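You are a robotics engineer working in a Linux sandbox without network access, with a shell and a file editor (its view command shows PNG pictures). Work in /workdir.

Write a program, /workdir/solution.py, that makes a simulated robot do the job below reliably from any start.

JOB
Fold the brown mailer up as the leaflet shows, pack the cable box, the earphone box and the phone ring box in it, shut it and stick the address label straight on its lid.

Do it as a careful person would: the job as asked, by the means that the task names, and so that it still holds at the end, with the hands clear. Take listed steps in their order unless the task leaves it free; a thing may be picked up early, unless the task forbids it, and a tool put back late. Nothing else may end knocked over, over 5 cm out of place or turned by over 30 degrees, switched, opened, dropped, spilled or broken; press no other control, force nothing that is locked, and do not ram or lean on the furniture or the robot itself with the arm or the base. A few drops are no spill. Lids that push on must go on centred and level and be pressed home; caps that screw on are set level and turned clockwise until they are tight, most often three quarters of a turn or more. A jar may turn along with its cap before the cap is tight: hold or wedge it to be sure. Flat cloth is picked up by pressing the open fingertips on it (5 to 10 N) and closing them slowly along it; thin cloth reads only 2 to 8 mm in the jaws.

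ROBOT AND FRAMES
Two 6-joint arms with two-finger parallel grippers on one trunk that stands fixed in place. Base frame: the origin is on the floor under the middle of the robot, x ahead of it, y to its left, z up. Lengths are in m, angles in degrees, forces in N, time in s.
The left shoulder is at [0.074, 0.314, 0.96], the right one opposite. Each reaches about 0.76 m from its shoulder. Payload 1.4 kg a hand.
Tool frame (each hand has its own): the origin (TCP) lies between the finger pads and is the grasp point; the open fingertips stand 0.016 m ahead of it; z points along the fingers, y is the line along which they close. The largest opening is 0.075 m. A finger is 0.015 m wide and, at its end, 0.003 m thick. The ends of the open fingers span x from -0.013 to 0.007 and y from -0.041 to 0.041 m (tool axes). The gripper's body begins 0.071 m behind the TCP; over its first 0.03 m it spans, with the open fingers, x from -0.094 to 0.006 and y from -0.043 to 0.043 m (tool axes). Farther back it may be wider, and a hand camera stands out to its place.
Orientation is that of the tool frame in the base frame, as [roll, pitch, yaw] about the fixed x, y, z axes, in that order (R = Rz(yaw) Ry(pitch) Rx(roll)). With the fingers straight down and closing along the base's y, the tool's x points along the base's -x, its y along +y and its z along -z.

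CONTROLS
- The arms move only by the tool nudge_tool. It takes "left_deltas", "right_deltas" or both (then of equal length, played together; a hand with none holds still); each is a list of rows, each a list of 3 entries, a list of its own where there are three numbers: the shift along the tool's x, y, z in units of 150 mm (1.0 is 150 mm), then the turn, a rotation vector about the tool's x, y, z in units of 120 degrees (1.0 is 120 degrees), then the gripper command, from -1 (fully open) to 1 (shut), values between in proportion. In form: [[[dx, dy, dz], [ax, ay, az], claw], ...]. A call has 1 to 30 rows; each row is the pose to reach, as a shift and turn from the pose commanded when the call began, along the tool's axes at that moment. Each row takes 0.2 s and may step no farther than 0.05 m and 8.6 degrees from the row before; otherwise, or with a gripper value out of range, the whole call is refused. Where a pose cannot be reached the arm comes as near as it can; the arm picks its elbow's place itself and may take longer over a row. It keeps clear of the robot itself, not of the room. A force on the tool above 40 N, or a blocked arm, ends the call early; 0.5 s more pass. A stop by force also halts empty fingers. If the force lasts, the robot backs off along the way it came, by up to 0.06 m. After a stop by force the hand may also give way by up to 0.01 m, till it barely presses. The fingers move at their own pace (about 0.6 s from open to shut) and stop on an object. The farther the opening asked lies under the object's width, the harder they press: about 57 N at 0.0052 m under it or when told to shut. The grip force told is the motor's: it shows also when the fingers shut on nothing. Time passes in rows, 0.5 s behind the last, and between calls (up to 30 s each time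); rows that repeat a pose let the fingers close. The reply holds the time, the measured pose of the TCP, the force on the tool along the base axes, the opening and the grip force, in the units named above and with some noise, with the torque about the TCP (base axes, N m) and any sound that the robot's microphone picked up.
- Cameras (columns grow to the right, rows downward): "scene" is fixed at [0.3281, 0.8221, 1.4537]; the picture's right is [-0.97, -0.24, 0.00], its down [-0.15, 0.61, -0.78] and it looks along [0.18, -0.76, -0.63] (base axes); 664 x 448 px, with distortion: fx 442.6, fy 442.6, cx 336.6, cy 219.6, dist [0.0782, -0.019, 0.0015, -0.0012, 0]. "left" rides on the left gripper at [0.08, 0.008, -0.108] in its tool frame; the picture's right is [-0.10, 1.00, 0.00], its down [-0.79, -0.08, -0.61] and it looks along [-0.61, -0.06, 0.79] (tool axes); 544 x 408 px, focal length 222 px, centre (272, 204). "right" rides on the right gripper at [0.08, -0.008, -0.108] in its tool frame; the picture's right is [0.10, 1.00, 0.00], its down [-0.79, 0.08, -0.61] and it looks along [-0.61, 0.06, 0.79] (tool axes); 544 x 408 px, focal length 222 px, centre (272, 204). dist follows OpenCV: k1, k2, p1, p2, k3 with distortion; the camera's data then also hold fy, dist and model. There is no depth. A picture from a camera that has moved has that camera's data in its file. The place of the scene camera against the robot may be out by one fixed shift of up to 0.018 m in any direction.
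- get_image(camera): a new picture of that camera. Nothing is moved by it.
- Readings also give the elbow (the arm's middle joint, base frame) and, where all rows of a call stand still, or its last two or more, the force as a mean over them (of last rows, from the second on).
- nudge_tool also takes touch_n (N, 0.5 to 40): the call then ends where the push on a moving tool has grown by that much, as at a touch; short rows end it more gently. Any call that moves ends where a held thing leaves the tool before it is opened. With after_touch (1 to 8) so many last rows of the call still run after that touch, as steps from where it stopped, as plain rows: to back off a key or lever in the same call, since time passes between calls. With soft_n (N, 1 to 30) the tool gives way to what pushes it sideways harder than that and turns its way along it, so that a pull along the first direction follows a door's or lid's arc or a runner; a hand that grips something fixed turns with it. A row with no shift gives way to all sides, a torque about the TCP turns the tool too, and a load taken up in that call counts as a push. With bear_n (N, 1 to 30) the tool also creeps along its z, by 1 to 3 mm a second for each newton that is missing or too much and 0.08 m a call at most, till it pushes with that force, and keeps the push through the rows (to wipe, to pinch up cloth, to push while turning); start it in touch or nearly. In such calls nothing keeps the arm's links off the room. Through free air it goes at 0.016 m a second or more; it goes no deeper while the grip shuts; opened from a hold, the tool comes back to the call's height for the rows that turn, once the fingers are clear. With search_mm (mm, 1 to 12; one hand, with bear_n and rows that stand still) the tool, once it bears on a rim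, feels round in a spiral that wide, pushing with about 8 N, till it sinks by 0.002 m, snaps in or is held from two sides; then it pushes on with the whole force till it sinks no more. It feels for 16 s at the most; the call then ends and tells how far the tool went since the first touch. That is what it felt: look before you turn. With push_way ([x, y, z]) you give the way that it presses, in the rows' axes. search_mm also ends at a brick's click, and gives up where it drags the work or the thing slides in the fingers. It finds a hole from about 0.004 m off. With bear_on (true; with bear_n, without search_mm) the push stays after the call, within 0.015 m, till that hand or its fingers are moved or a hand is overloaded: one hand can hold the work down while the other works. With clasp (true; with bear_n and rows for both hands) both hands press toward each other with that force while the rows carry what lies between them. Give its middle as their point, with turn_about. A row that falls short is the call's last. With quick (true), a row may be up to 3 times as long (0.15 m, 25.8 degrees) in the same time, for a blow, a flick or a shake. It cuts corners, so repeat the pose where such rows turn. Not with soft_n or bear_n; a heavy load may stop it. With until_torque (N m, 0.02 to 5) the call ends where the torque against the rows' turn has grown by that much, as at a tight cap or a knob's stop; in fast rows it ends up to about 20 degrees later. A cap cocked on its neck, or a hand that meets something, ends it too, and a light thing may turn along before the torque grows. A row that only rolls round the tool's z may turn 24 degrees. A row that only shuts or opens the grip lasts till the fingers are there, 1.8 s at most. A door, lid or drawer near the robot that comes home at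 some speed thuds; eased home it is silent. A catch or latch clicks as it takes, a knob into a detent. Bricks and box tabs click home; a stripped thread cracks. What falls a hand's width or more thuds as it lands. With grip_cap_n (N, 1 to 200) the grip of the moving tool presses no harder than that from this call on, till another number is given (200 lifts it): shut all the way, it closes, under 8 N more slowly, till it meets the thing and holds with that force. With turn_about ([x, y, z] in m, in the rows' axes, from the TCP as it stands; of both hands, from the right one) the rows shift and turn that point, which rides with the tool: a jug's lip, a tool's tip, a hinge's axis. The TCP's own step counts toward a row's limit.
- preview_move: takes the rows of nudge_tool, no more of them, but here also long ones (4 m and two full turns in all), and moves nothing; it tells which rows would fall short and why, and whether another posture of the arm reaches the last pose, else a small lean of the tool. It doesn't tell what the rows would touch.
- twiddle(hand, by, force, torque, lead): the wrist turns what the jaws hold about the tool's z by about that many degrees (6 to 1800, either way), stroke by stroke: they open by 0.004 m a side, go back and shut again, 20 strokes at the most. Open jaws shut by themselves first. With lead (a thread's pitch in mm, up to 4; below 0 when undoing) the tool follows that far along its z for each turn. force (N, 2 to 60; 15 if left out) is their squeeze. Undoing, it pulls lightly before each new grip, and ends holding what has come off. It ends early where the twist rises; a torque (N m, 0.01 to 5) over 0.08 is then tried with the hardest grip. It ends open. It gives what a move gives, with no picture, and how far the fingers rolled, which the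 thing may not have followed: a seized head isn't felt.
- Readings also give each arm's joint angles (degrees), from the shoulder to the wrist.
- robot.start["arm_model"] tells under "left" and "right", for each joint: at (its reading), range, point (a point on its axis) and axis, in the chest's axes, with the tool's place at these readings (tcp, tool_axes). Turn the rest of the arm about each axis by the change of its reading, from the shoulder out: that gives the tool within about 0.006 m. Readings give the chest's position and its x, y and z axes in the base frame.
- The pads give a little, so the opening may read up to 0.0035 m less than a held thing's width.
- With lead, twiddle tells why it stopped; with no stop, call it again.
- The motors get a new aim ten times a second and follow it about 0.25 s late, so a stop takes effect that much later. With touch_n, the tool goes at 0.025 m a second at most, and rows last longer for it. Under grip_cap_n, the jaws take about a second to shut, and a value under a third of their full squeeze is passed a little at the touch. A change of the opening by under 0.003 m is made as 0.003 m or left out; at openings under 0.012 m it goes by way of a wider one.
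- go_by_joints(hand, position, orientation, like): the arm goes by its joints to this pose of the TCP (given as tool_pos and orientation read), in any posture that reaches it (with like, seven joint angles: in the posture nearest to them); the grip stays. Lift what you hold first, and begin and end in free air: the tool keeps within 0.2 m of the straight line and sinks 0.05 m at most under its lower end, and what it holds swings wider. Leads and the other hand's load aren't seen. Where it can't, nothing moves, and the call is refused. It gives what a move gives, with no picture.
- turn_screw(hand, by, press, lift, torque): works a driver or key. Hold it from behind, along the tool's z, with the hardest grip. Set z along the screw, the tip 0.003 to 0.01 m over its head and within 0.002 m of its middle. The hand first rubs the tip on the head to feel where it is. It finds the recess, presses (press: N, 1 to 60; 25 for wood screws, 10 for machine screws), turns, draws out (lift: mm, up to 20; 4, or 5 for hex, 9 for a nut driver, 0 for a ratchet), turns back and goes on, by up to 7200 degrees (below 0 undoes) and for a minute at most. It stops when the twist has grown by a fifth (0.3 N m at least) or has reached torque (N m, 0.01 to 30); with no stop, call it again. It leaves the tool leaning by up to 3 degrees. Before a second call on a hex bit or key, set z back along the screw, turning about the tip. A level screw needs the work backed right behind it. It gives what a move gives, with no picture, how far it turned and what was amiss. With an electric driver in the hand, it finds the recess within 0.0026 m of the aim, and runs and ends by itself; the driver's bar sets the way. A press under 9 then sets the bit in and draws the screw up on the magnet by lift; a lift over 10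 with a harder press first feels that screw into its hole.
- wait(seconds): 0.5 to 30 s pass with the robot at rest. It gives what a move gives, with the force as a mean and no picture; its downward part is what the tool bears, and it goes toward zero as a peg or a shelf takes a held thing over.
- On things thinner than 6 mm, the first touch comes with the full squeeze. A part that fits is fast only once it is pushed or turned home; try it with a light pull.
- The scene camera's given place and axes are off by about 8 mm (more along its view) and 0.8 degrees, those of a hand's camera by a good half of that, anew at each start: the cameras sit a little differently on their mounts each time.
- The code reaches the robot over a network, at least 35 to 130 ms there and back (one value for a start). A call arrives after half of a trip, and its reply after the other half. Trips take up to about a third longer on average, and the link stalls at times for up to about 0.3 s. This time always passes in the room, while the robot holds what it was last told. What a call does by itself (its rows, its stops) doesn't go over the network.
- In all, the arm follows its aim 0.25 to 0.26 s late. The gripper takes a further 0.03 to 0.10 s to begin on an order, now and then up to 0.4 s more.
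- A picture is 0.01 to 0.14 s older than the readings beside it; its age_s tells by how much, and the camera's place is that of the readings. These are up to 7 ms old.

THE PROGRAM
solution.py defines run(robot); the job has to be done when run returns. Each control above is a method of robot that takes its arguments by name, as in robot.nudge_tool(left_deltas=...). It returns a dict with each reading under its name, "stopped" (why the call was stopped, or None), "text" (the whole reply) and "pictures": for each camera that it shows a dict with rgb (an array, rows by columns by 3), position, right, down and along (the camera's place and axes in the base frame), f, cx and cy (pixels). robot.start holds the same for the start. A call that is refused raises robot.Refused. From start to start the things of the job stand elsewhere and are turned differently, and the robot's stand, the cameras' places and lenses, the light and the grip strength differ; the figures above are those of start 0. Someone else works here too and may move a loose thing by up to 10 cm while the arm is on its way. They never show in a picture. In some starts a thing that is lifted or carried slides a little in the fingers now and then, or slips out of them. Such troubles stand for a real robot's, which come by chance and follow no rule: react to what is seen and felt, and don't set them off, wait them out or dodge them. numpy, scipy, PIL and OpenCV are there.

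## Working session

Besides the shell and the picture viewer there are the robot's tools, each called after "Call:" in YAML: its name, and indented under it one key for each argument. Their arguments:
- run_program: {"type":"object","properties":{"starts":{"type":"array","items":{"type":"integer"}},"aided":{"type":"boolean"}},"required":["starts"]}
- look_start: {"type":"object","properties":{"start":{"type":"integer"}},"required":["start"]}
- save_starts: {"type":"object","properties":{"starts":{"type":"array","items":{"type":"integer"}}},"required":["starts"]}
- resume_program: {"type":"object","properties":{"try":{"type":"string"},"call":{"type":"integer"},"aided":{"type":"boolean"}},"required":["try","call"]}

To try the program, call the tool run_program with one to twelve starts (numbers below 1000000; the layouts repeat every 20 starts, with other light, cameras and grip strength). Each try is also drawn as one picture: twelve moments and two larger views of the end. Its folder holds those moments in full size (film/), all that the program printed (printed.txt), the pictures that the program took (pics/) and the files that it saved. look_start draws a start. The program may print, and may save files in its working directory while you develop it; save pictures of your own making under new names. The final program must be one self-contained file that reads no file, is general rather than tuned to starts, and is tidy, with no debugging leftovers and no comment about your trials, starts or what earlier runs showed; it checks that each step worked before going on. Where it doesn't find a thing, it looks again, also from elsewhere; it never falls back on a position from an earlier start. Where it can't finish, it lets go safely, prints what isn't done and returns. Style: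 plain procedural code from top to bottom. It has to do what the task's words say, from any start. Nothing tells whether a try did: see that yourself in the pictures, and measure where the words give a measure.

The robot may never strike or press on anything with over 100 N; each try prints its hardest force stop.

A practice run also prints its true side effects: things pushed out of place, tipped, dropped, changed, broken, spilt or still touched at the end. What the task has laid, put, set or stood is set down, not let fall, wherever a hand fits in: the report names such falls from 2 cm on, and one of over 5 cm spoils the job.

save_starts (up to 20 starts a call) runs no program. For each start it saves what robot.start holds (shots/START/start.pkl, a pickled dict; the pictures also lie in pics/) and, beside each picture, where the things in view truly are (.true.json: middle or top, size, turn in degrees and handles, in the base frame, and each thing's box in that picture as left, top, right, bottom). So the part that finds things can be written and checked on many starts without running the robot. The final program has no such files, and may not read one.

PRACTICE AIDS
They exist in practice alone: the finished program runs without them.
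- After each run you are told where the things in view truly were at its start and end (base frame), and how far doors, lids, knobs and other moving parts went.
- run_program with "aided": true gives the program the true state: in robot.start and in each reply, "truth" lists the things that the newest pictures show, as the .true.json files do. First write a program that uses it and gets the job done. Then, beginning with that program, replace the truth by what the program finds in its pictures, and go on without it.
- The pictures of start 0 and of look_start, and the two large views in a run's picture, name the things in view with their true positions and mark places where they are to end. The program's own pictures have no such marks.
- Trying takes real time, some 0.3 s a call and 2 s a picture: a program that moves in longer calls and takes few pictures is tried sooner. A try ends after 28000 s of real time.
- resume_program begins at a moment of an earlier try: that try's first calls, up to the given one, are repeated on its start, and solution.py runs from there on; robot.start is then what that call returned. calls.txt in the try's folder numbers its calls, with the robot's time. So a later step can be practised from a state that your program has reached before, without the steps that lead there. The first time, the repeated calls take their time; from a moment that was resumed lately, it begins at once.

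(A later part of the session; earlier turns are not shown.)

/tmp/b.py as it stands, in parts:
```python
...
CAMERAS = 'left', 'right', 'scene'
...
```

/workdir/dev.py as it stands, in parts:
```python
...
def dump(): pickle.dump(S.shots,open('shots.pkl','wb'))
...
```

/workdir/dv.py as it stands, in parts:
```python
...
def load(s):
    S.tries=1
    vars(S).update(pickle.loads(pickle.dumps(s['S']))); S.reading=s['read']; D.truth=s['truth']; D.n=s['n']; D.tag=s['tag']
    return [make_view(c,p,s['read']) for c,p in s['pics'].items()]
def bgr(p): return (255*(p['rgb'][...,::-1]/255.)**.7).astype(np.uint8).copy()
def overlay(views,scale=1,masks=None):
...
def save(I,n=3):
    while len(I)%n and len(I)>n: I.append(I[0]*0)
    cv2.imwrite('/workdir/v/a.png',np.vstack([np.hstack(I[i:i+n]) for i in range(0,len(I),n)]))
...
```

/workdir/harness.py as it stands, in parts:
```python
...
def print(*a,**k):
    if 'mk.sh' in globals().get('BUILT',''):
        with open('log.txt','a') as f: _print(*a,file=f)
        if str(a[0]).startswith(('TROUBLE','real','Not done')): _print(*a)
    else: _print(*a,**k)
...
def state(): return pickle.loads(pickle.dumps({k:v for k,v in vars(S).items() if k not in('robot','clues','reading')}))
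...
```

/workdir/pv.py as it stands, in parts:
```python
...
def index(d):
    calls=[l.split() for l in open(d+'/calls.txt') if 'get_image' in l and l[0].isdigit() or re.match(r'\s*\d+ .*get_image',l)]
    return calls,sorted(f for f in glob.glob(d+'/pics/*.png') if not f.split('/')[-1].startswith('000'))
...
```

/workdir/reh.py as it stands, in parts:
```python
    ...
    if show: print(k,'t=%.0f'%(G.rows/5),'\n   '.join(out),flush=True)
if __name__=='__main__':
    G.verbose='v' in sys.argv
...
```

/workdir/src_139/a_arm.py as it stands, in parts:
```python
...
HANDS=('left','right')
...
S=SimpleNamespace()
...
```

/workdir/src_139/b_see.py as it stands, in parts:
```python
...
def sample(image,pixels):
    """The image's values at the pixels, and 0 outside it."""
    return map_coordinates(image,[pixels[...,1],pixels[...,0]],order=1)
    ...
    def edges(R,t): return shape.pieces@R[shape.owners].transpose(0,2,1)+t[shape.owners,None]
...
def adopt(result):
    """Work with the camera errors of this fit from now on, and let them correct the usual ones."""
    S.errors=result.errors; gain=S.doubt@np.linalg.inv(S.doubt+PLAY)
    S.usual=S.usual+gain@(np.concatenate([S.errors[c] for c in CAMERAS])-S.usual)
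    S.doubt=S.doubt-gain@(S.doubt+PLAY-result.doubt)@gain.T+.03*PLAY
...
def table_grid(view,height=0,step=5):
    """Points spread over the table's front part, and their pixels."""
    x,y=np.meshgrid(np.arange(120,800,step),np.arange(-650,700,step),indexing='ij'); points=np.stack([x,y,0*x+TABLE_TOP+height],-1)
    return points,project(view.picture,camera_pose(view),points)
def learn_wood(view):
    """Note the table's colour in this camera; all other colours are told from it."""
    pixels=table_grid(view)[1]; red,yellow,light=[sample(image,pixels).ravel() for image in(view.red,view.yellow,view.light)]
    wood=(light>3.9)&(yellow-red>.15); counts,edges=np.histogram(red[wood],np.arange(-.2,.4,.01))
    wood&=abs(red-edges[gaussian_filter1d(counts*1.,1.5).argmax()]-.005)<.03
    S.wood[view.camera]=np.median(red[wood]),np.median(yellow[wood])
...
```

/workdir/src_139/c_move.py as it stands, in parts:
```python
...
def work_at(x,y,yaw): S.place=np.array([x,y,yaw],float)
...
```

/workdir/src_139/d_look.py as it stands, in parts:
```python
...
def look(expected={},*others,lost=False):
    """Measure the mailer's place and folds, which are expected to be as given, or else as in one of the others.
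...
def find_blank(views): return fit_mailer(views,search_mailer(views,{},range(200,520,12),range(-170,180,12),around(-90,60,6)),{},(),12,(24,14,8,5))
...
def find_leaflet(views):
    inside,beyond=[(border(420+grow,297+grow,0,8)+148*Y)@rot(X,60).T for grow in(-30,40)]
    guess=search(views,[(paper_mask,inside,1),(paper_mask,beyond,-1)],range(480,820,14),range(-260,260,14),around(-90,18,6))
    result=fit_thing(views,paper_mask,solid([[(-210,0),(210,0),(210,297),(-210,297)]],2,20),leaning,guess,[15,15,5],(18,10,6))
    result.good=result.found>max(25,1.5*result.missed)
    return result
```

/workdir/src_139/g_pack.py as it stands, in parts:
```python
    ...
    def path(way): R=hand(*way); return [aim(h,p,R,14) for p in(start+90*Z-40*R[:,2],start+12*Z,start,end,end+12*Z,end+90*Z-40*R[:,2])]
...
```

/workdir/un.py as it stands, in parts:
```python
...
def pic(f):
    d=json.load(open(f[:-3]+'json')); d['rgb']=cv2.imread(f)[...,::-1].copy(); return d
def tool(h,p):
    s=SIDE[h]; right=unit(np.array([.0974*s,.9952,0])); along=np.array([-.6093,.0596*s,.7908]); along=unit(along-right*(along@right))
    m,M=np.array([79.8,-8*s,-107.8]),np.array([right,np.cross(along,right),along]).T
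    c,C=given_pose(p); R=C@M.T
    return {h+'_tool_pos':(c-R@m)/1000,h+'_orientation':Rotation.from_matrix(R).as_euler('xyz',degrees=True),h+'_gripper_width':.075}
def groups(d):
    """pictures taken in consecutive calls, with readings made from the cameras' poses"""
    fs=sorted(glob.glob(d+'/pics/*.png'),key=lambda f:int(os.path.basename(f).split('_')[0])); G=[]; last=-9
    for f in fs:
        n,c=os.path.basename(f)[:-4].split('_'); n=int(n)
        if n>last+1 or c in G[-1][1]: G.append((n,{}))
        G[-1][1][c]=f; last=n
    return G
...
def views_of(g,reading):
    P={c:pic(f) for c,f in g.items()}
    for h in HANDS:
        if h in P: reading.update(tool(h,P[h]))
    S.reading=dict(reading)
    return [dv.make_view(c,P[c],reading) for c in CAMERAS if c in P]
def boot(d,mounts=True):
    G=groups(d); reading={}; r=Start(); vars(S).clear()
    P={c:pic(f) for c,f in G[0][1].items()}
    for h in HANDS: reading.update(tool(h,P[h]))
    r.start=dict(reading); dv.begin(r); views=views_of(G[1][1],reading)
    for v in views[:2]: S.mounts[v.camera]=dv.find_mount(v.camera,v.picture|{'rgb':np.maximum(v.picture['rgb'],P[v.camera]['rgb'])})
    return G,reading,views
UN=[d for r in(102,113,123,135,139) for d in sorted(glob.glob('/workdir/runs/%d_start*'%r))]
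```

```bash
cd /workdir; cat > k34.py <<'E'
from un import *
from multiprocessing import Pool
tint0,learn0=dv.tint,dv.learn_wood
def learn1(view):
    pixels=table_grid(view)[1]; red,yellow,light=[sample(image,pixels).ravel() for image in(view.red,view.yellow,view.light)]
    wood=(yellow-red>.15)&(light>2.5); wood&=light>min(3.9,np.median(light[wood])-.5); counts,edges=np.histogram(red[wood],np.arange(-.2,.4,.01))
    wood&=abs(red-edges[gaussian_filter1d(counts*1.,1.5).argmax()]-.005)<.03
    S.wood[view.camera]=np.median(red[wood]),np.median(yellow[wood]),min(np.median(light[wood])-4.45,0)
def tint1(view):
    red,yellow,light=S.wood[view.camera]
    return view.red-red,view.yellow-yellow,cv2.GaussianBlur(view.light,(0,0),.8)-light
dv.judge=lambda *a:0; dv.keep=lambda *a:0
def job(d):
    out=[]
    for tint,learn in((tint0,learn0),(tint1,learn1)):
        dv.tint=tint; G,reading,views=boot(d); row=[]
        for v in views: learn(v)
        if tint is tint1 and min(w[2] for w in S.wood.values())>-.04: break
        G=[g for n,g in G[2:]]
        try:
            r=find_blank(views+views_of(G.pop(0),reading)[:1]); adopt(r); work_at(*r.x[:3]); row.append('%d/%d'%(r.found,r.missed))
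            while len(G[0])<3: G.pop(0)
            dv.pictures=lambda *c:views_of(G.pop(0),reading)
            for k in range(3): look()
            park=dict(reading)
            for h in HANDS: reading.update(tool(h,views[HANDS.index(h)].picture))
            seen_tray=False
            for g in G[:6]:
                if len(g)==3: break
                f=find_tray if 'left' in g else find_leaflet if seen_tray else find_label; seen_tray|='left' in g
                r=f(views_of(g,reading)); row.append('%s %d/%d%s %.0f %.0f %.0f'%(f.__name__[5:9],r.found,r.missed,'' if r.good else '!',*r.x[:3]))
        except Exception as e: row.append(repr(e))
        out.append(' | '.join(row))
    return d[-12:]+' '+'\n          -> '.join(out)
if __name__=='__main__':
    ds=[d for d in UN if any(a in d for a in sys.argv[1:])] or UN
    with Pool(2) as p:
        for o in p.imap(job,ds): print(o,flush=True)
E
time python3 k34.py
```

```text
102_start100 248/1 | labe 65/0 510 -317 -90 | tray 142/7 514 387 56 | leaf 66/27 750 9 -100
102_start101 335/13 | labe 56/0 459 -357 -88 | tray 113/3 420 384 65 | leaf 49/9 693 26 -92
102_start103 236/2 | labe 88/0 515 -432 -90 | tray 131/1 471 272 153 | leaf 87/20 729 -110 -97
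102_start104 364/15 | labe 44/0 356 -421 -91 | tray 157/3 333 303 65 | leaf 77/16 585 -95 -94
102_start105 282/6 | labe 82/2 410 -407 -89 | tray 119/2 433 364 45 | leaf 114/2 652 -50 -88
          -> 282/6 | labe 82/2 410 -407 -89 | tray 119/2 433 364 45 | leaf 108/8 652 -49 -88
102_start106 281/8 | labe 66/0 360 -313 -89 | tray 153/3 345 405 94 | leaf 24/28! 578 45 -96 | leaf 37/27! 574 45 -97 | leaf 32/11 573 46 -97
102_start108 287/17 | labe 42/2 406 -264 -89 | tray 151/6 461 454 57 | leaf 39/33! 636 101 -88 | leaf 40/28! 630 104 -89 | leaf 50/26 631 97 -89
102_start110 301/6 | labe 66/10 516 -416 -91 | tray 67/10 579 303 129 | leaf 101/19 761 -95 -83
102_start114 278/1 | labe 46/0 360 -361 -89 | tray 133/5 390 317 16 | leaf 54/21 562 -3 -85
          -> 279/1 | labe 46/0 360 -361 -89 | tray 133/5 390 317 16 | leaf 54/21 562 -3 -85
102_start115 306/0 | labe 36/0 354 -465 -90 | tray 158/8 308 217 166 | leaf 74/24 583 -119 -91
102_start117 304/8 | labe 25/0 467 -363 -90 | tray 147/1 466 391 34 | leaf 41/16 694 -13 -94
102_start118 310/2 | labe 80/0 350 -374 -93 | tray 97/3 421 330 93 | leaf 72/26 604 -83 -85
113_start400 302/4 | labe 10/16! 600 -191 -99 | tray 165/13 508 400 57 | leaf 65/10 745 18 -96
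113_start402 298/11 | labe 53/0 463 -367 -91 | tray 162/8 417 357 50 | leaf 44/16 673 -35 -89
113_start405 369/11 | labe 68/2 414 -407 -89 | tray 84/3 436 367 44 | leaf 97/2 648 -42 -88
113_start407 317/16 | labe 60/2 418 -315 -90 | tray 169/8 440 369 127 | leaf 104/10 652 28 -93
          -> 317/16 | labe 60/2 418 -315 -90 | tray 169/8 440 369 127 | leaf 104/10 652 29 -93
113_start409 396/22 | labe 44/0 405 -417 -90 | tray 136/3 400 272 91 | leaf 91/0 631 -118 -83
113_start411 273/12 | labe 51/0 467 -264 -89 | tray 138/5 436 425 152 | leaf 96/16 700 85 -98
113_start412 379/12 | labe 71/0 411 -411 -89 | tray 104/3 413 323 58 | leaf 57/19 634 -103 -92
113_start413 295/10 | labe 66/0 365 -414 -90 | tray 130/1 418 320 142 | leaf 99/5 613 -88 -86
113_start416 244/8 | labe 78/0 459 -399 -102 | tray 139/7 494 333 168 | leaf 91/20 668 0 -85
113_start417 294/7 | labe 13/15! 467 -275 -111 | labe 44/0 460 -365 -90 | tray 147/2 468 389 34 | leaf 22/20! 693 -16 -94 | leaf 57/6 693 -14 -94
113_start418 311/2 | labe 79/0 349 -375 -93 | tray 100/1 420 331 93 | leaf 67/23 603 -82 -86
113_start419 279/14 | labe 16/18! 414 -263 -103 | labe 44/0 413 -354 -91 | tray 151/9 423 421 62 | leaf 89/5 662 29 -96
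123_start501 353/9 | labe 70/0 461 -359 -88 | tray 102/7 420 381 65 | leaf 98/13 698 30 -93
123_start503 195/2 | labe 81/0 514 -435 -90 | tray 115/4 473 269 153 | leaf 86/24 727 -115 -97
123_start504 400/17 | labe 42/0 358 -418 -91 | tray 119/1 330 304 66 | leaf 66/16 581 -83 -97
123_start506 310/16 | labe 43/0 359 -316 -89 | tray 148/8 343 392 95 | leaf 64/29 581 33 -98
          -> 310/16 | labe 43/0 359 -316 -89 | tray 148/8 343 392 95 | leaf 64/29 582 33 -98
123_start508 285/13 | labe 41/3 409 -260 -88 | tray 149/6 456 458 57 | leaf 68/8 637 102 -87
123_start509 417/19 | labe 17/41! 439 -285 -110 | labe 42/0 405 -420 -90 | tray 129/2 398 270 91 | leaf 90/18 631 -116 -85
123_start510 162/1 | labe 26/0 516 -416 -90 | tray 114/16 584 303 129 | leaf 63/0 761 -93 -81
123_start511 300/9 | labe 92/4 466 -261 -89 | tray 136/7 430 429 153 | leaf 82/14 703 90 -99
          -> 300/9 | labe 92/4 466 -260 -89 | tray 136/7 430 429 153 | leaf 63/35 706 90 -99
123_start512 257/9 | labe 92/0 409 -409 -89 | tray 71/0 419 322 58 | leaf 75/13 637 -103 -92
123_start514 288/6 | labe 37/41! 614 -179 -88 | labe 80/0 363 -357 -88 | tray 143/1 390 320 16 | leaf 78/27 565 -2 -84
123_start515 218/1 | labe 36/0 349 -464 -90 | tray 120/4 309 213 166 | leaf 48/0 593 -127 -92
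          -> 218/1 | labe 36/0 349 -464 -90 | tray 120/4 309 213 166 | leaf 48/0 593 -127 -92
123_start519 240/8 | labe 71/0 418 -354 -91 | tray 156/4 420 427 63 | leaf 90/19 660 32 -97
135_start600 264/3 | labe 35/0 513 -314 -89 | tray 138/8 508 389 57 | leaf 90/11 740 24 -98
135_start601 362/8 | labe 71/0 461 -354 -88 | tray 105/4 417 388 65 | leaf 88/19 693 35 -92
135_start602 210/9 | labe 55/0 463 -370 -90 | tray 138/3 418 351 49 | leaf 90/31 679 -37 -92
135_start605 246/6 | labe 53/0 412 -408 -88 | tray 142/8 439 363 44 | leaf 102/2 652 -46 -87
135_start607 299/12 | labe 24/0 416 -316 -90 | tray 146/2 438 371 127 | leaf 69/4 650 31 -94
135_start609 331/10 | labe 61/4 404 -419 -91 | tray 104/4 401 264 91 | leaf 83/4 634 -125 -84
          -> 331/11 | labe 61/4 404 -419 -91 | tray 104/4 401 264 91 | leaf 83/4 634 -125 -84
135_start611 289/6 | labe 37/2 459 -265 -90 | tray 149/3 434 427 153 | leaf 109/21 698 91 -98
135_start613 360/8 | labe 44/0 358 -416 -90 | tray 116/4 415 322 142 | leaf 73/17 607 -86 -86
135_start615 301/2 | labe 46/0 354 -464 -90 | tray 156/10 309 218 166 | leaf 122/3 585 -120 -91
135_start616 384/11 | labe 73/2 462 -403 -102 | tray 115/6 495 327 167 | leaf 69/33 668 -1 -85
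135_start617 291/5 | labe 9/26! 475 -229 -94 | labe 42/0 463 -364 -90 | tray 143/6 464 381 33 | leaf 105/24 690 -16 -95
          -> 291/5 | labe 9/26! 475 -229 -94 | labe 42/0 463 -364 -90 | tray 143/6 464 381 33 | leaf 105/24 690 -16 -95
135_start618 316/4 | labe 60/4 351 -374 -92 | tray 107/4 421 332 93 | leaf 68/9 600 -82 -85
139_start700 281/5 | labe 16/13! 607 -193 -123 | labe 42/2 507 -319 -90 | tray 137/12 514 395 57 | leaf 49/45! 746 16 -97 | leaf 66/34 746 15 -97
          -> 281/5 | labe 16/13! 607 -193 -123 | labe 42/2 507 -319 -90 | tray 137/12 514 395 57 | leaf 47/45! 746 16 -97 | leaf 66/34 746 15 -97
139_start701 235/4 | labe 41/0 459 -358 -88 | tray 173/3 424 388 65 | leaf 5/48! 488 -139 -98 | leaf 52/45! 700 36 -93 | leaf 31/30! 682 25 -92 | leaf 24/53! 699 37 -93
          -> 235/4 | labe 41/0 459 -358 -88 | tray 172/2 424 388 65 | leaf 23/33! 681 -13 -90 | leaf 53/42! 699 35 -93 | leaf 36/19 681 24 -92 | leaf 17/34! 603 -21 -92
139_start703 212/0 | labe 44/0 512 -435 -90 | tray 138/5 475 268 153 | leaf 66/8 727 -107 -95
          -> 212/0 | labe 44/0 512 -435 -90 | tray 138/5 475 268 153 | leaf 66/8 727 -107 -95
139_start705 385/15 | labe 44/0 408 -406 -88 | labe 58/0 411 -405 -88 | tray 143/4 432 368 45 | leaf 83/0 646 -45 -88
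          -> 385/15 | labe 44/0 408 -406 -88 | labe 58/0 411 -405 -88 | tray 143/4 432 368 45 | leaf 83/0 646 -45 -88
139_start706 324/14 | labe 98/0 362 -316 -89 | tray 114/1 344 396 95 | leaf 61/51! 590 43 -97 | leaf 69/38 588 43 -97
139_start708 KeyError('scene')
139_start710 222/8 | labe 82/0 514 -417 -90 | tray 114/11 589 314 128 | leaf 112/10 757 -104 -83
139_start712 249/7 | labe 100/0 409 -411 -89 | tray 92/6 418 321 58 | leaf 54/13 636 -106 -91
139_start714 298/10 | labe 41/39! 610 -184 -89 | labe 87/0 363 -360 -89 | tray 140/3 392 317 16 | leaf 66/19 564 -4 -85
139_start715 239/1 | labe 66/1 357 -462 -90 | tray 153/8 307 214 167 | leaf 29/0 587 -122 -91
139_start717 292/6 | labe 13/19! 561 -210 -135 | labe 44/0 461 -366 -90 | tray 148/1 469 387 33 | leaf 8/47! 489 -194 -101 | leaf 73/30 688 -23 -94
139_start718 234/8 | labe 80/0 352 -370 -92 | tray 119/1 420 332 94 | leaf 95/3 611 -85 -85
real	2m59.901s
user	5m49.958s
sys	0m4.308s
```

View /workdir/runs/139_start718/film.png

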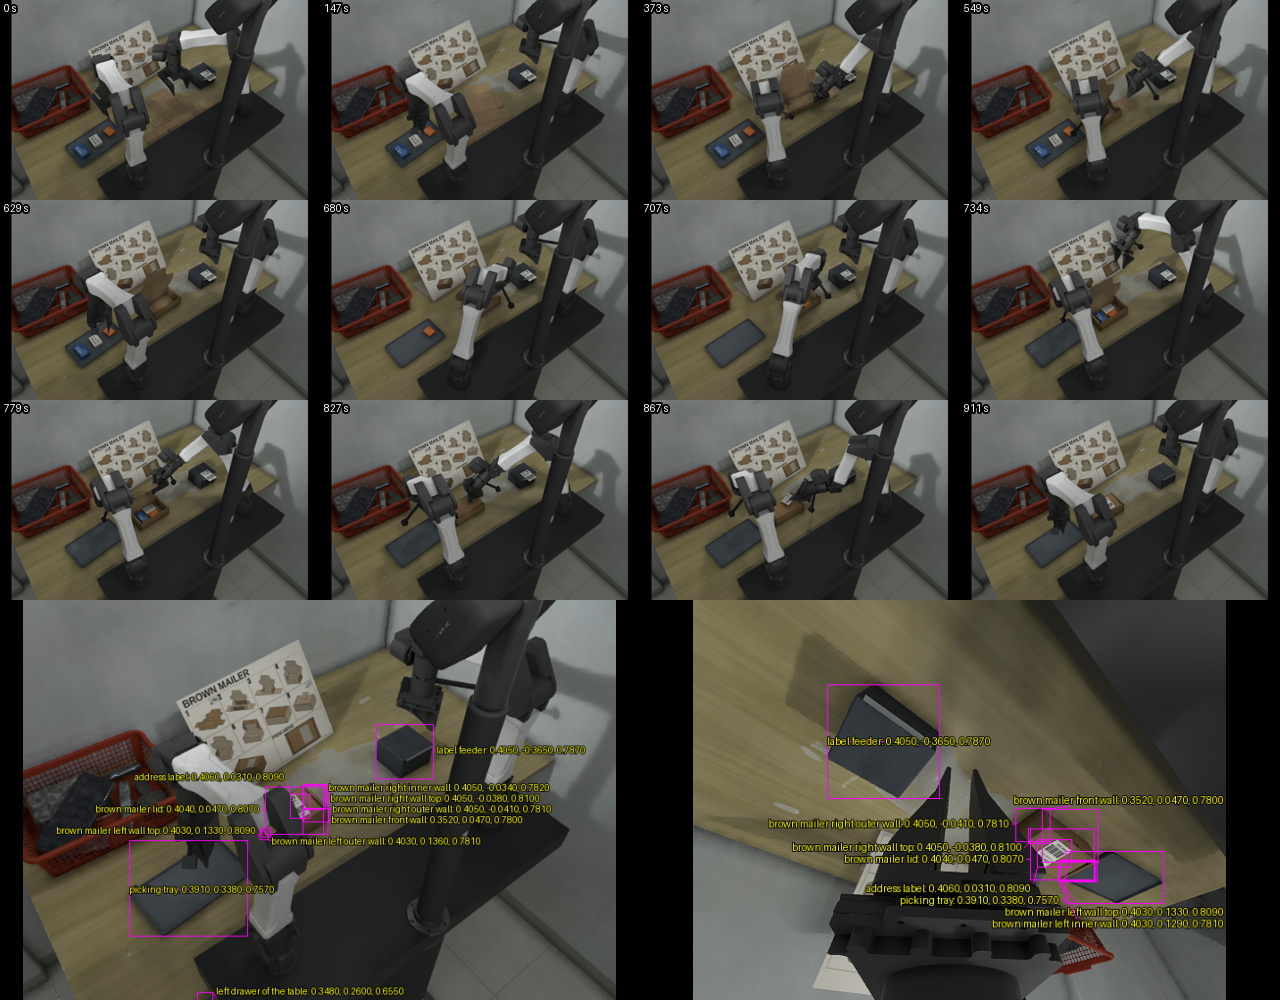

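```bash
cd /workdir; cat > k35.py <<'E'
from un import *
from multiprocessing import Pool
dv.judge=lambda *a:0; dv.keep=lambda *a:0
def job(d):
    G,reading,views=boot(d); first=views
    for v in views: learn_wood(v)
    G=[g for n,g in G[2:]]; out=[]
    try:
        r=find_blank(views+views_of(G.pop(0),reading)[:1]); adopt(r); work_at(*r.x[:3])
        while len(G[0])<3: G.pop(0)
        dv.pictures=lambda *c:views_of(G.pop(0),reading)
        for k in range(3): look()
    except Exception as e: return
    for h in HANDS: reading.update(tool(h,first[HANDS.index(h)].picture))
    seen=False
    for g in G[:9]:
        if len(g)==3: break
        v=views_of(g,reading)
        if seen and 'right' in g: out.append((g,dict(reading)))
        seen|='left' in g
    pickle.dump((state(),out),open('/workdir/v/leaf_%s.pkl'%os.path.basename(d),'wb'))
with Pool(2) as p: p.map(job,UN,1)
E
time python3 k35.py; cat > k36.py <<'E'
from un import *
I=[]
for name,k in(('139_start701',0),('139_start701',1),('139_start700',0),('139_start706',0),('102_start106',0),('102_start108',0)):
    st,L=pickle.load(open('v/leaf_%s.pkl'%name,'rb')); vars(S).update(st); views=views_of(*L[k]); r=find_leaflet(views); print(name,r.found,r.missed,r.x)
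    I+=overlay(views,.7)+overlay(views,.7,paper_mask)
save(I,4)
E
python3 k36.py
```

```text
139_start701 5 48 [ 487.8 -138.8  -97.7]
139_start701 52 45 [699.5  36.2 -93.2]
139_start700 49 45 [746.   15.7 -96.9]
139_start706 61 51 [590.4  42.9 -96.6]
102_start106 24 28 [578.1  44.9 -96.3]
102_start108 39 33 [635.9 101.2 -87.9]
real	1m48.836s
user	3m29.988s
sys	0m3.865s
```

View /workdir/v/a.png

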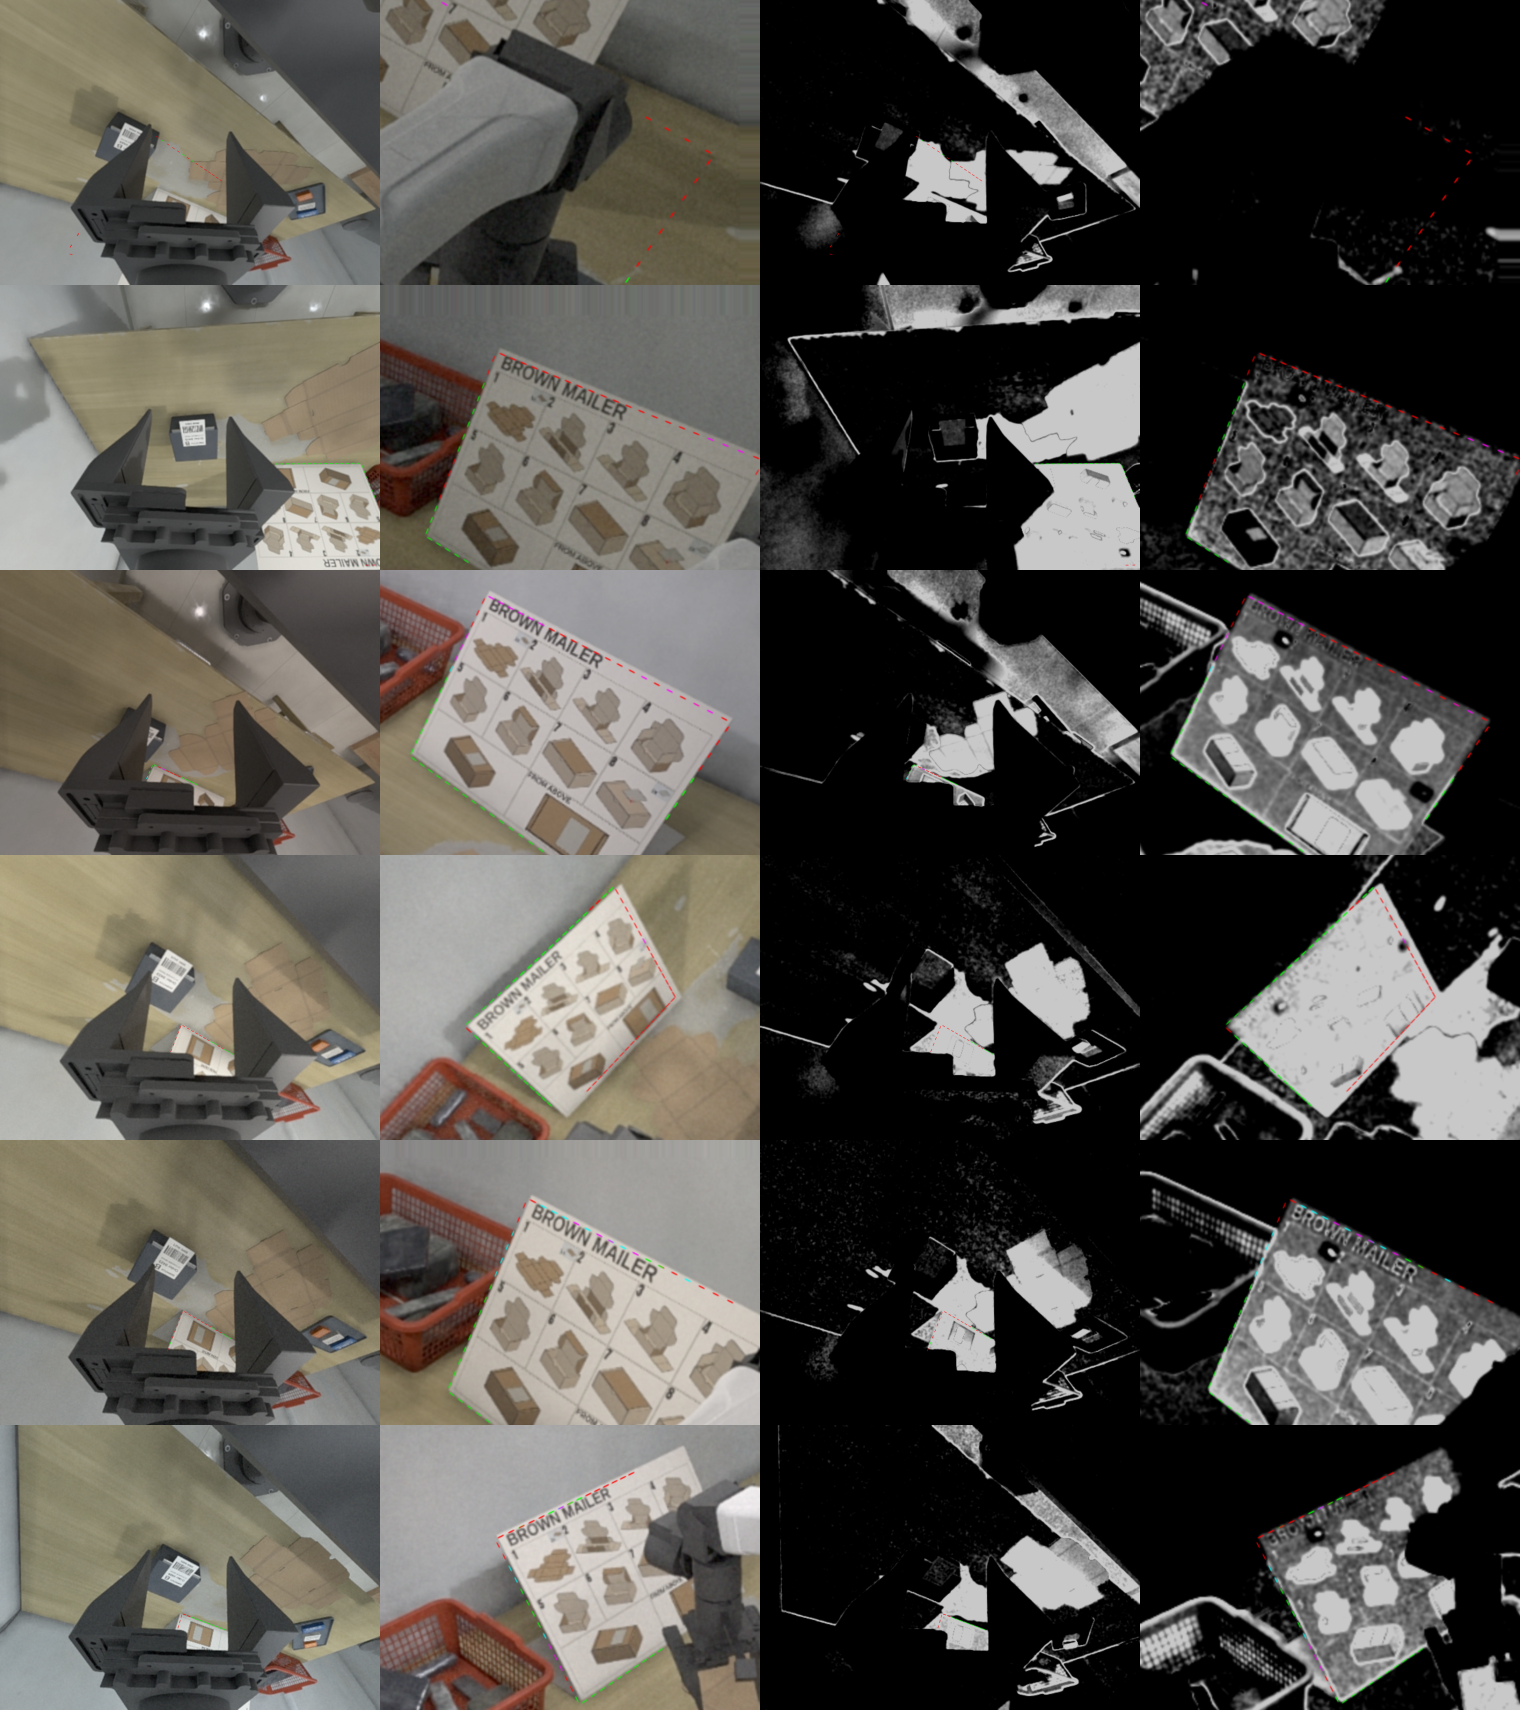

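```bash
cd /workdir; grep -n "go_by_joints" runs/139_start718/calls.txt; cat src/e_hold.py; sed -n 60,85p src/f_walls.py; awk '$1>150 && $1<290 && $4!="preview_move"{printf "%s:%s:%s ",$1,$2,substr($4,1,5)}' runs/139_start718/calls.txt
```

```text
3:3 2.3 s go_by_joints
4:4 3.2 s go_by_joints
133:133 109.0 s go_by_joints
134:134 109.8 s go_by_joints
160:160 135.4 s go_by_joints
161:161 136.3 s go_by_joints
495:495 478.4 s go_by_joints
668:668 616.8 s go_by_joints
682:682 626.2 s go_by_joints
683:683 626.9 s go_by_joints
"## Touching and holding the mailer"
def frames_at(fold): return panel_frames(S.fold|fold)
def on(name,x,y,z=1.5,fold={}):
    """A point of a panel, given as it lies in the flat mailer."""
    R,t=frames_at(fold)[name]
    return R@(x,y,z)+t
def touch(h,name,spot,fold,R,push,width=0,tip=TIP,away=0,drag=0,face=1):
    """The aim that lays a finger against a panel's outside (or inside, face -1) at the given folds, and pushes."""
    S.stirred|=fold; axes,origin=frames_at(fold)[name]; out=-face*axes[:,2]; p=axes@(*spot,0)+origin+np.arange(50)[:,None]*out
    fingers=np.vstack([(FINGER+width/2*Y)*[1,k,1] for k in(-1,1) if k*tip[1]>=0]); local=(p[:,None]+(fingers-tip)@R.T-origin)@axes
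    free=np.argmin(((face*(local[...,2]-1.5)>-1.5)&(outside(local,name)<0)).any(1))
    return aim(h,p[free]+away*out,R,width,tip,drag-push*out)
def pin(h,spots,push,pull,path,folds,moment=0*Z,high=90,headings=(0,45,90)):
    """Press the card to the table at a spot (x, y, opening) that is clear of the other hand's path and of the folds to come."""
    s=SIDE[h]; others=[arm_blocks(OTHER[h],*goal.command,0) for goal in path if slack(OTHER[h],*goal.command)>-20]; force=(*pull,-push)
    options=[(np.array([x,y,3.]),hand(heading*s,pitch),width) for x,y,width in spots for heading in headings for pitch in(5,10,15,25,35)]
    p,R,width=best(options,lambda o:room(h,aim(h,o[0],o[1],force=force),o[2],others,folds)+[o[2]-47])
    go(h,aim(h,p+high*Z-50*R[:,2]*[1,1,0],R,width),aim(h,p+12*Z,R),step=40); go(h,aim(h,p,R,force=-3*Z),step=4)
    go(h,aim(h,where(h)[0],R,force=force,moment=moment),step=12)
def unpin(h):
    p,R=where(h); go(h,aim(h,p+3*Z,R),aim(h,p+80*Z-50*R[:,2]*[1,1,0],R),step=25)
def note_grip(h,name):
    """Remember how the hand sits on the panel that it holds."""
    (p,R),(axes,origin)=where(h,PAD),frames_at({})[name]; S.grips[h]=name,(p-origin)@axes,axes.T@R
def holding(h,fold={},force=(0,0,0),moment=(0,0,0)):
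    """The aim that keeps the hand's hold on its panel at the given folds."""
    S.stirred|={name:fold[name] for name in fold if name not in('up','roll')}; name,p,R=S.grips[h]; axes,origin=frames_at(fold)[name]
    return aim(h,axes@p+origin,axes@R,None,PAD,force,moment)
def wall_grip(h,width,back=0,fold={}):
    """The aim at which a hand takes the front wall near its own end."""
    s=SIDE[h]; z=rot(Z,38*s)@Y; x=-s*np.cross(Z,z); R=frames_at(fold)['front'][0]@np.array([x,np.cross(z,x),z]).T
    return aim(h,on('front',50*s,-96,1.5,fold)-back*R[:,2],R,width,PAD)
def take_wall(h):
    """Pinch the front wall; where it leans far out, the closing fingers draw it up."""
    if h in S.grips: return
    S.fold['front']=min(S.fold['front'],92); lean=max(69-S.fold['front']-S.fold['rock'],0); width=min(50+lean,75)
    go(h,wall_grip(h,width,70,{'front':S.fold['front']+lean}),step=25); look(); S.fold['front']+=lean
    go(h,wall_grip(h,width,55),wall_grip(h,width),step=25); go(h,*[wall_grip(h,0)]*3,grip_cap_n=200)
    require(1.2<opening(h)<5,'the front wall is not between the fingers')
    axes,origin=frames_at({})['front']; p,R=wall_grip(h,0).pose; base,frame=work_frame()
    S.grips[h]='front',((p+R@PAD-base)@frame-origin)@axes,(frame@axes).T@R
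def free_wall(h):
    if h in S.grips:
        del S.grips[h]; p,R=where(h); go(h,*[aim(h,p,R,40)]*2,aim(h,p-75*R[:,2],R),step=20)
        if not S.grips and not S.locked: S.fold['front']=S.stirred['front']=55
        if(abs(S.place-goal)<(8,8,3)).all(): break
        drag(goal)
    require((abs(S.place-goal)<(15,15,6)).all(),'the mailer does not lie square'); park(*HANDS)
def carry(h,goal):
    S.box_place=goal; go(h,holding(h,{'up':6})); work_at(*goal); go(h,holding(h,{'up':6}),holding(h,{},-2*Z),step=15); look()
def shift_box(goal):
    """Carry the open box to a place by its front wall."""
    h='right' if S.load else 'left'; S.box_place=goal
    if(abs(S.place-goal)>(14,20,6)).any(): park(OTHER[h]); take_wall(h); carry(h,goal)
    free_wall(h); park(*HANDS); look()
def put_back():
    """Take the mailer to the place where it is worked on, if it has strayed from there."""
    flat=S.fold['front']<35; goal=S.flat_place if flat else S.box_place
    if goal is None or S.grips or S.fold['rock'] or(abs(S.place-goal)<(26,26,9)).all(): return
    dbg(print('   put back',S.place.round(),goal))
    if flat or is_shut(): park(*HANDS); slide(goal)
    elif S.fold['lid']<25: shift_box(goal)
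def square_up():
    def hardest(): return [('right',goal) for goal in(aim('right',(88,228,2),hand(0,17,50)),aim('right',(50,228,10),hand(0,25,8),60),under_flap(136,1),over_flap(30,220))]
    S.flat_place=clear_place(range(335,270,-10),range(-120,120,10),(-90,-100,-110),{},hardest); slide(S.flat_place)
"## Back and front walls"
def lifted(angle):
    """The folds when the flap is pushed up and the back wall follows."""
    return {'back':angle,'lid':min(9,.55*angle),'flap':0}
def under_flap(angle,push):
    return touch('right','flap',(45,228),lifted(angle) if push else{'back':angle},hand(0,np.clip(20-angle/5,-5,20),50),push,drag=-push*X)
153:127.3:nudge 155:128.5:nudge 157:132.0:nudge 159:134.6:nudge 160:135.4:go_by 161:136.3:go_by 163:137.1:nudge 164:137.1:get_i 165:137.2:get_i 166:137.2:get_i 168:148.1:nudge 170:151.2:nudge 171:151.2:get_i 172:151.2:get_i 173:151.3:get_i 176:152.6:nudge 180:154.7:nudge 182:158.6:nudge 184:160.2:nudge 185:160.2:get_i 186:160.3:get_i 187:160.3:get_i 189:161.7:nudge 190:161.8:get_i 191:161.8:get_i 192:161.9:get_i 194:163.2:nudge 196:165.3:nudge 198:169.4:nudge 200:171.4:nudge 201:171.5:get_i 202:171.5:get_i 203:171.6:get_i 205:174.4:nudge 207:177.4:nudge 209:180.7:nudge 211:182.5:nudge 213:184.7:nudge 215:187.3:nudge 217:190.8:nudge 218:201.3:wait 220:204.1:nudge 222:206.3:nudge 223:206.3:get_i 224:206.4:get_i 225:206.5:get_i 227:208.8:nudge 229:210.4:nudge 231:212.0:nudge 233:213.0:nudge 235:217.0:nudge 236:232.5:wait 238:235.7:nudge 240:236.9:nudge 242:238.9:nudge 244:241.3:nudge 245:241.3:get_i 246:241.4:get_i 247:241.4:get_i 249:245.1:nudge 251:249.5:nudge 253:252.7:nudge 254:252.8:get_i 255:252.8:get_i 256:252.9:get_i 258:255.2:nudge 259:255.2:get_i 260:255.3:get_i 261:255.3:get_i 263:257.1:nudge 265:258.4:nudge 267:259.7:nudge 269:264.6:nudge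 270:268.1:wait 271:268.1:get_i 272:268.2:get_i 273:268.3:get_i 275:272.1:nudge 277:273.8:nudge 279:275.6:nudge 281:277.4:nudge 282:277.4:get_i 283:277.5:get_i 284:277.5:get_i 286:282.4:nudge 288:285.2:nudge 
```

```bash
cd /workdir; awk '$1>70 && $1<160 && $4!="preview_move"{printf "%s:%s:%s ",$1,$2,substr($4,1,5)}' runs/139_start718/calls.txt; echo; python3 - <<'E'
from un import *
G=groups('runs/139_start718'); I=[]
for n,g in G:
    if 70<n<175 and len(g)==3:
        row=[]
        for c in CAMERAS:
            p=pic(g[c]); im=cv2.resize(bgr(p),(480,360)); cv2.putText(im,'%d %s'%(n,c),(5,20),0,.7,(0,255,255),2); row.append(im)
            if c!='scene': t=tool(c,p); print(n,c,(1000*t[c+'_tool_pos']).round(),t[c+'_orientation'].round())
        I.append(np.hstack(row))
cv2.imwrite('v/b.png',np.vstack(I[-6:-1]))
E
```

```text
72:44.4:nudge 74:47.1:nudge 76:48.9:nudge 77:49.0:get_i 78:49.0:get_i 79:49.1:get_i 81:51.3:nudge 83:53.9:nudge 85:55.5:nudge 87:57.1:nudge 89:59.7:nudge 90:59.7:get_i 91:59.8:get_i 92:59.8:get_i 94:61.5:nudge 96:62.3:nudge 98:63.7:nudge 100:65.5:nudge 102:66.7:nudge 104:68.4:nudge 105:79.0:wait 107:80.2:nudge 109:82.1:nudge 111:84.1:nudge 112:84.2:get_i 113:84.2:get_i 114:84.3:get_i 116:85.9:nudge 118:89.8:nudge 120:91.6:nudge 122:93.9:nudge 124:96.5:nudge 126:99.9:nudge 128:102.7:nudge 130:106.1:nudge 132:108.1:nudge 133:109.0:go_by 134:109.8:go_by 136:110.5:nudge 137:110.6:get_i 138:110.6:get_i 139:110.7:get_i 141:121.1:nudge 143:124.2:nudge 144:124.2:get_i 145:124.3:get_i 146:124.3:get_i 149:125.7:nudge 153:127.3:nudge 155:128.5:nudge 157:132.0:nudge 159:134.6:nudge 
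80 left [345. 117. 862.] [-179.   13.  137.]
80 right [ 350. -100.  873.] [-177.   21. -128.]
94 left [304. 100. 767.] [176.   5. 180.]
94 right [507. -37. 836.] [ 171.   19. -177.]
119 left [296. 100. 845.] [175.   4. 179.]
119 right [ 486. -175.  871.] [130.  16. 171.]
148 left [ 251.  337. 1003.] [-177.   -4.  151.]
148 right [ 284. -322.  999.] [-177.    2. -145.]
156 left [278. 125. 853.] [-174.    8.   65.]
156 right [208. -75. 860.] [-177.   13. -102.]
```

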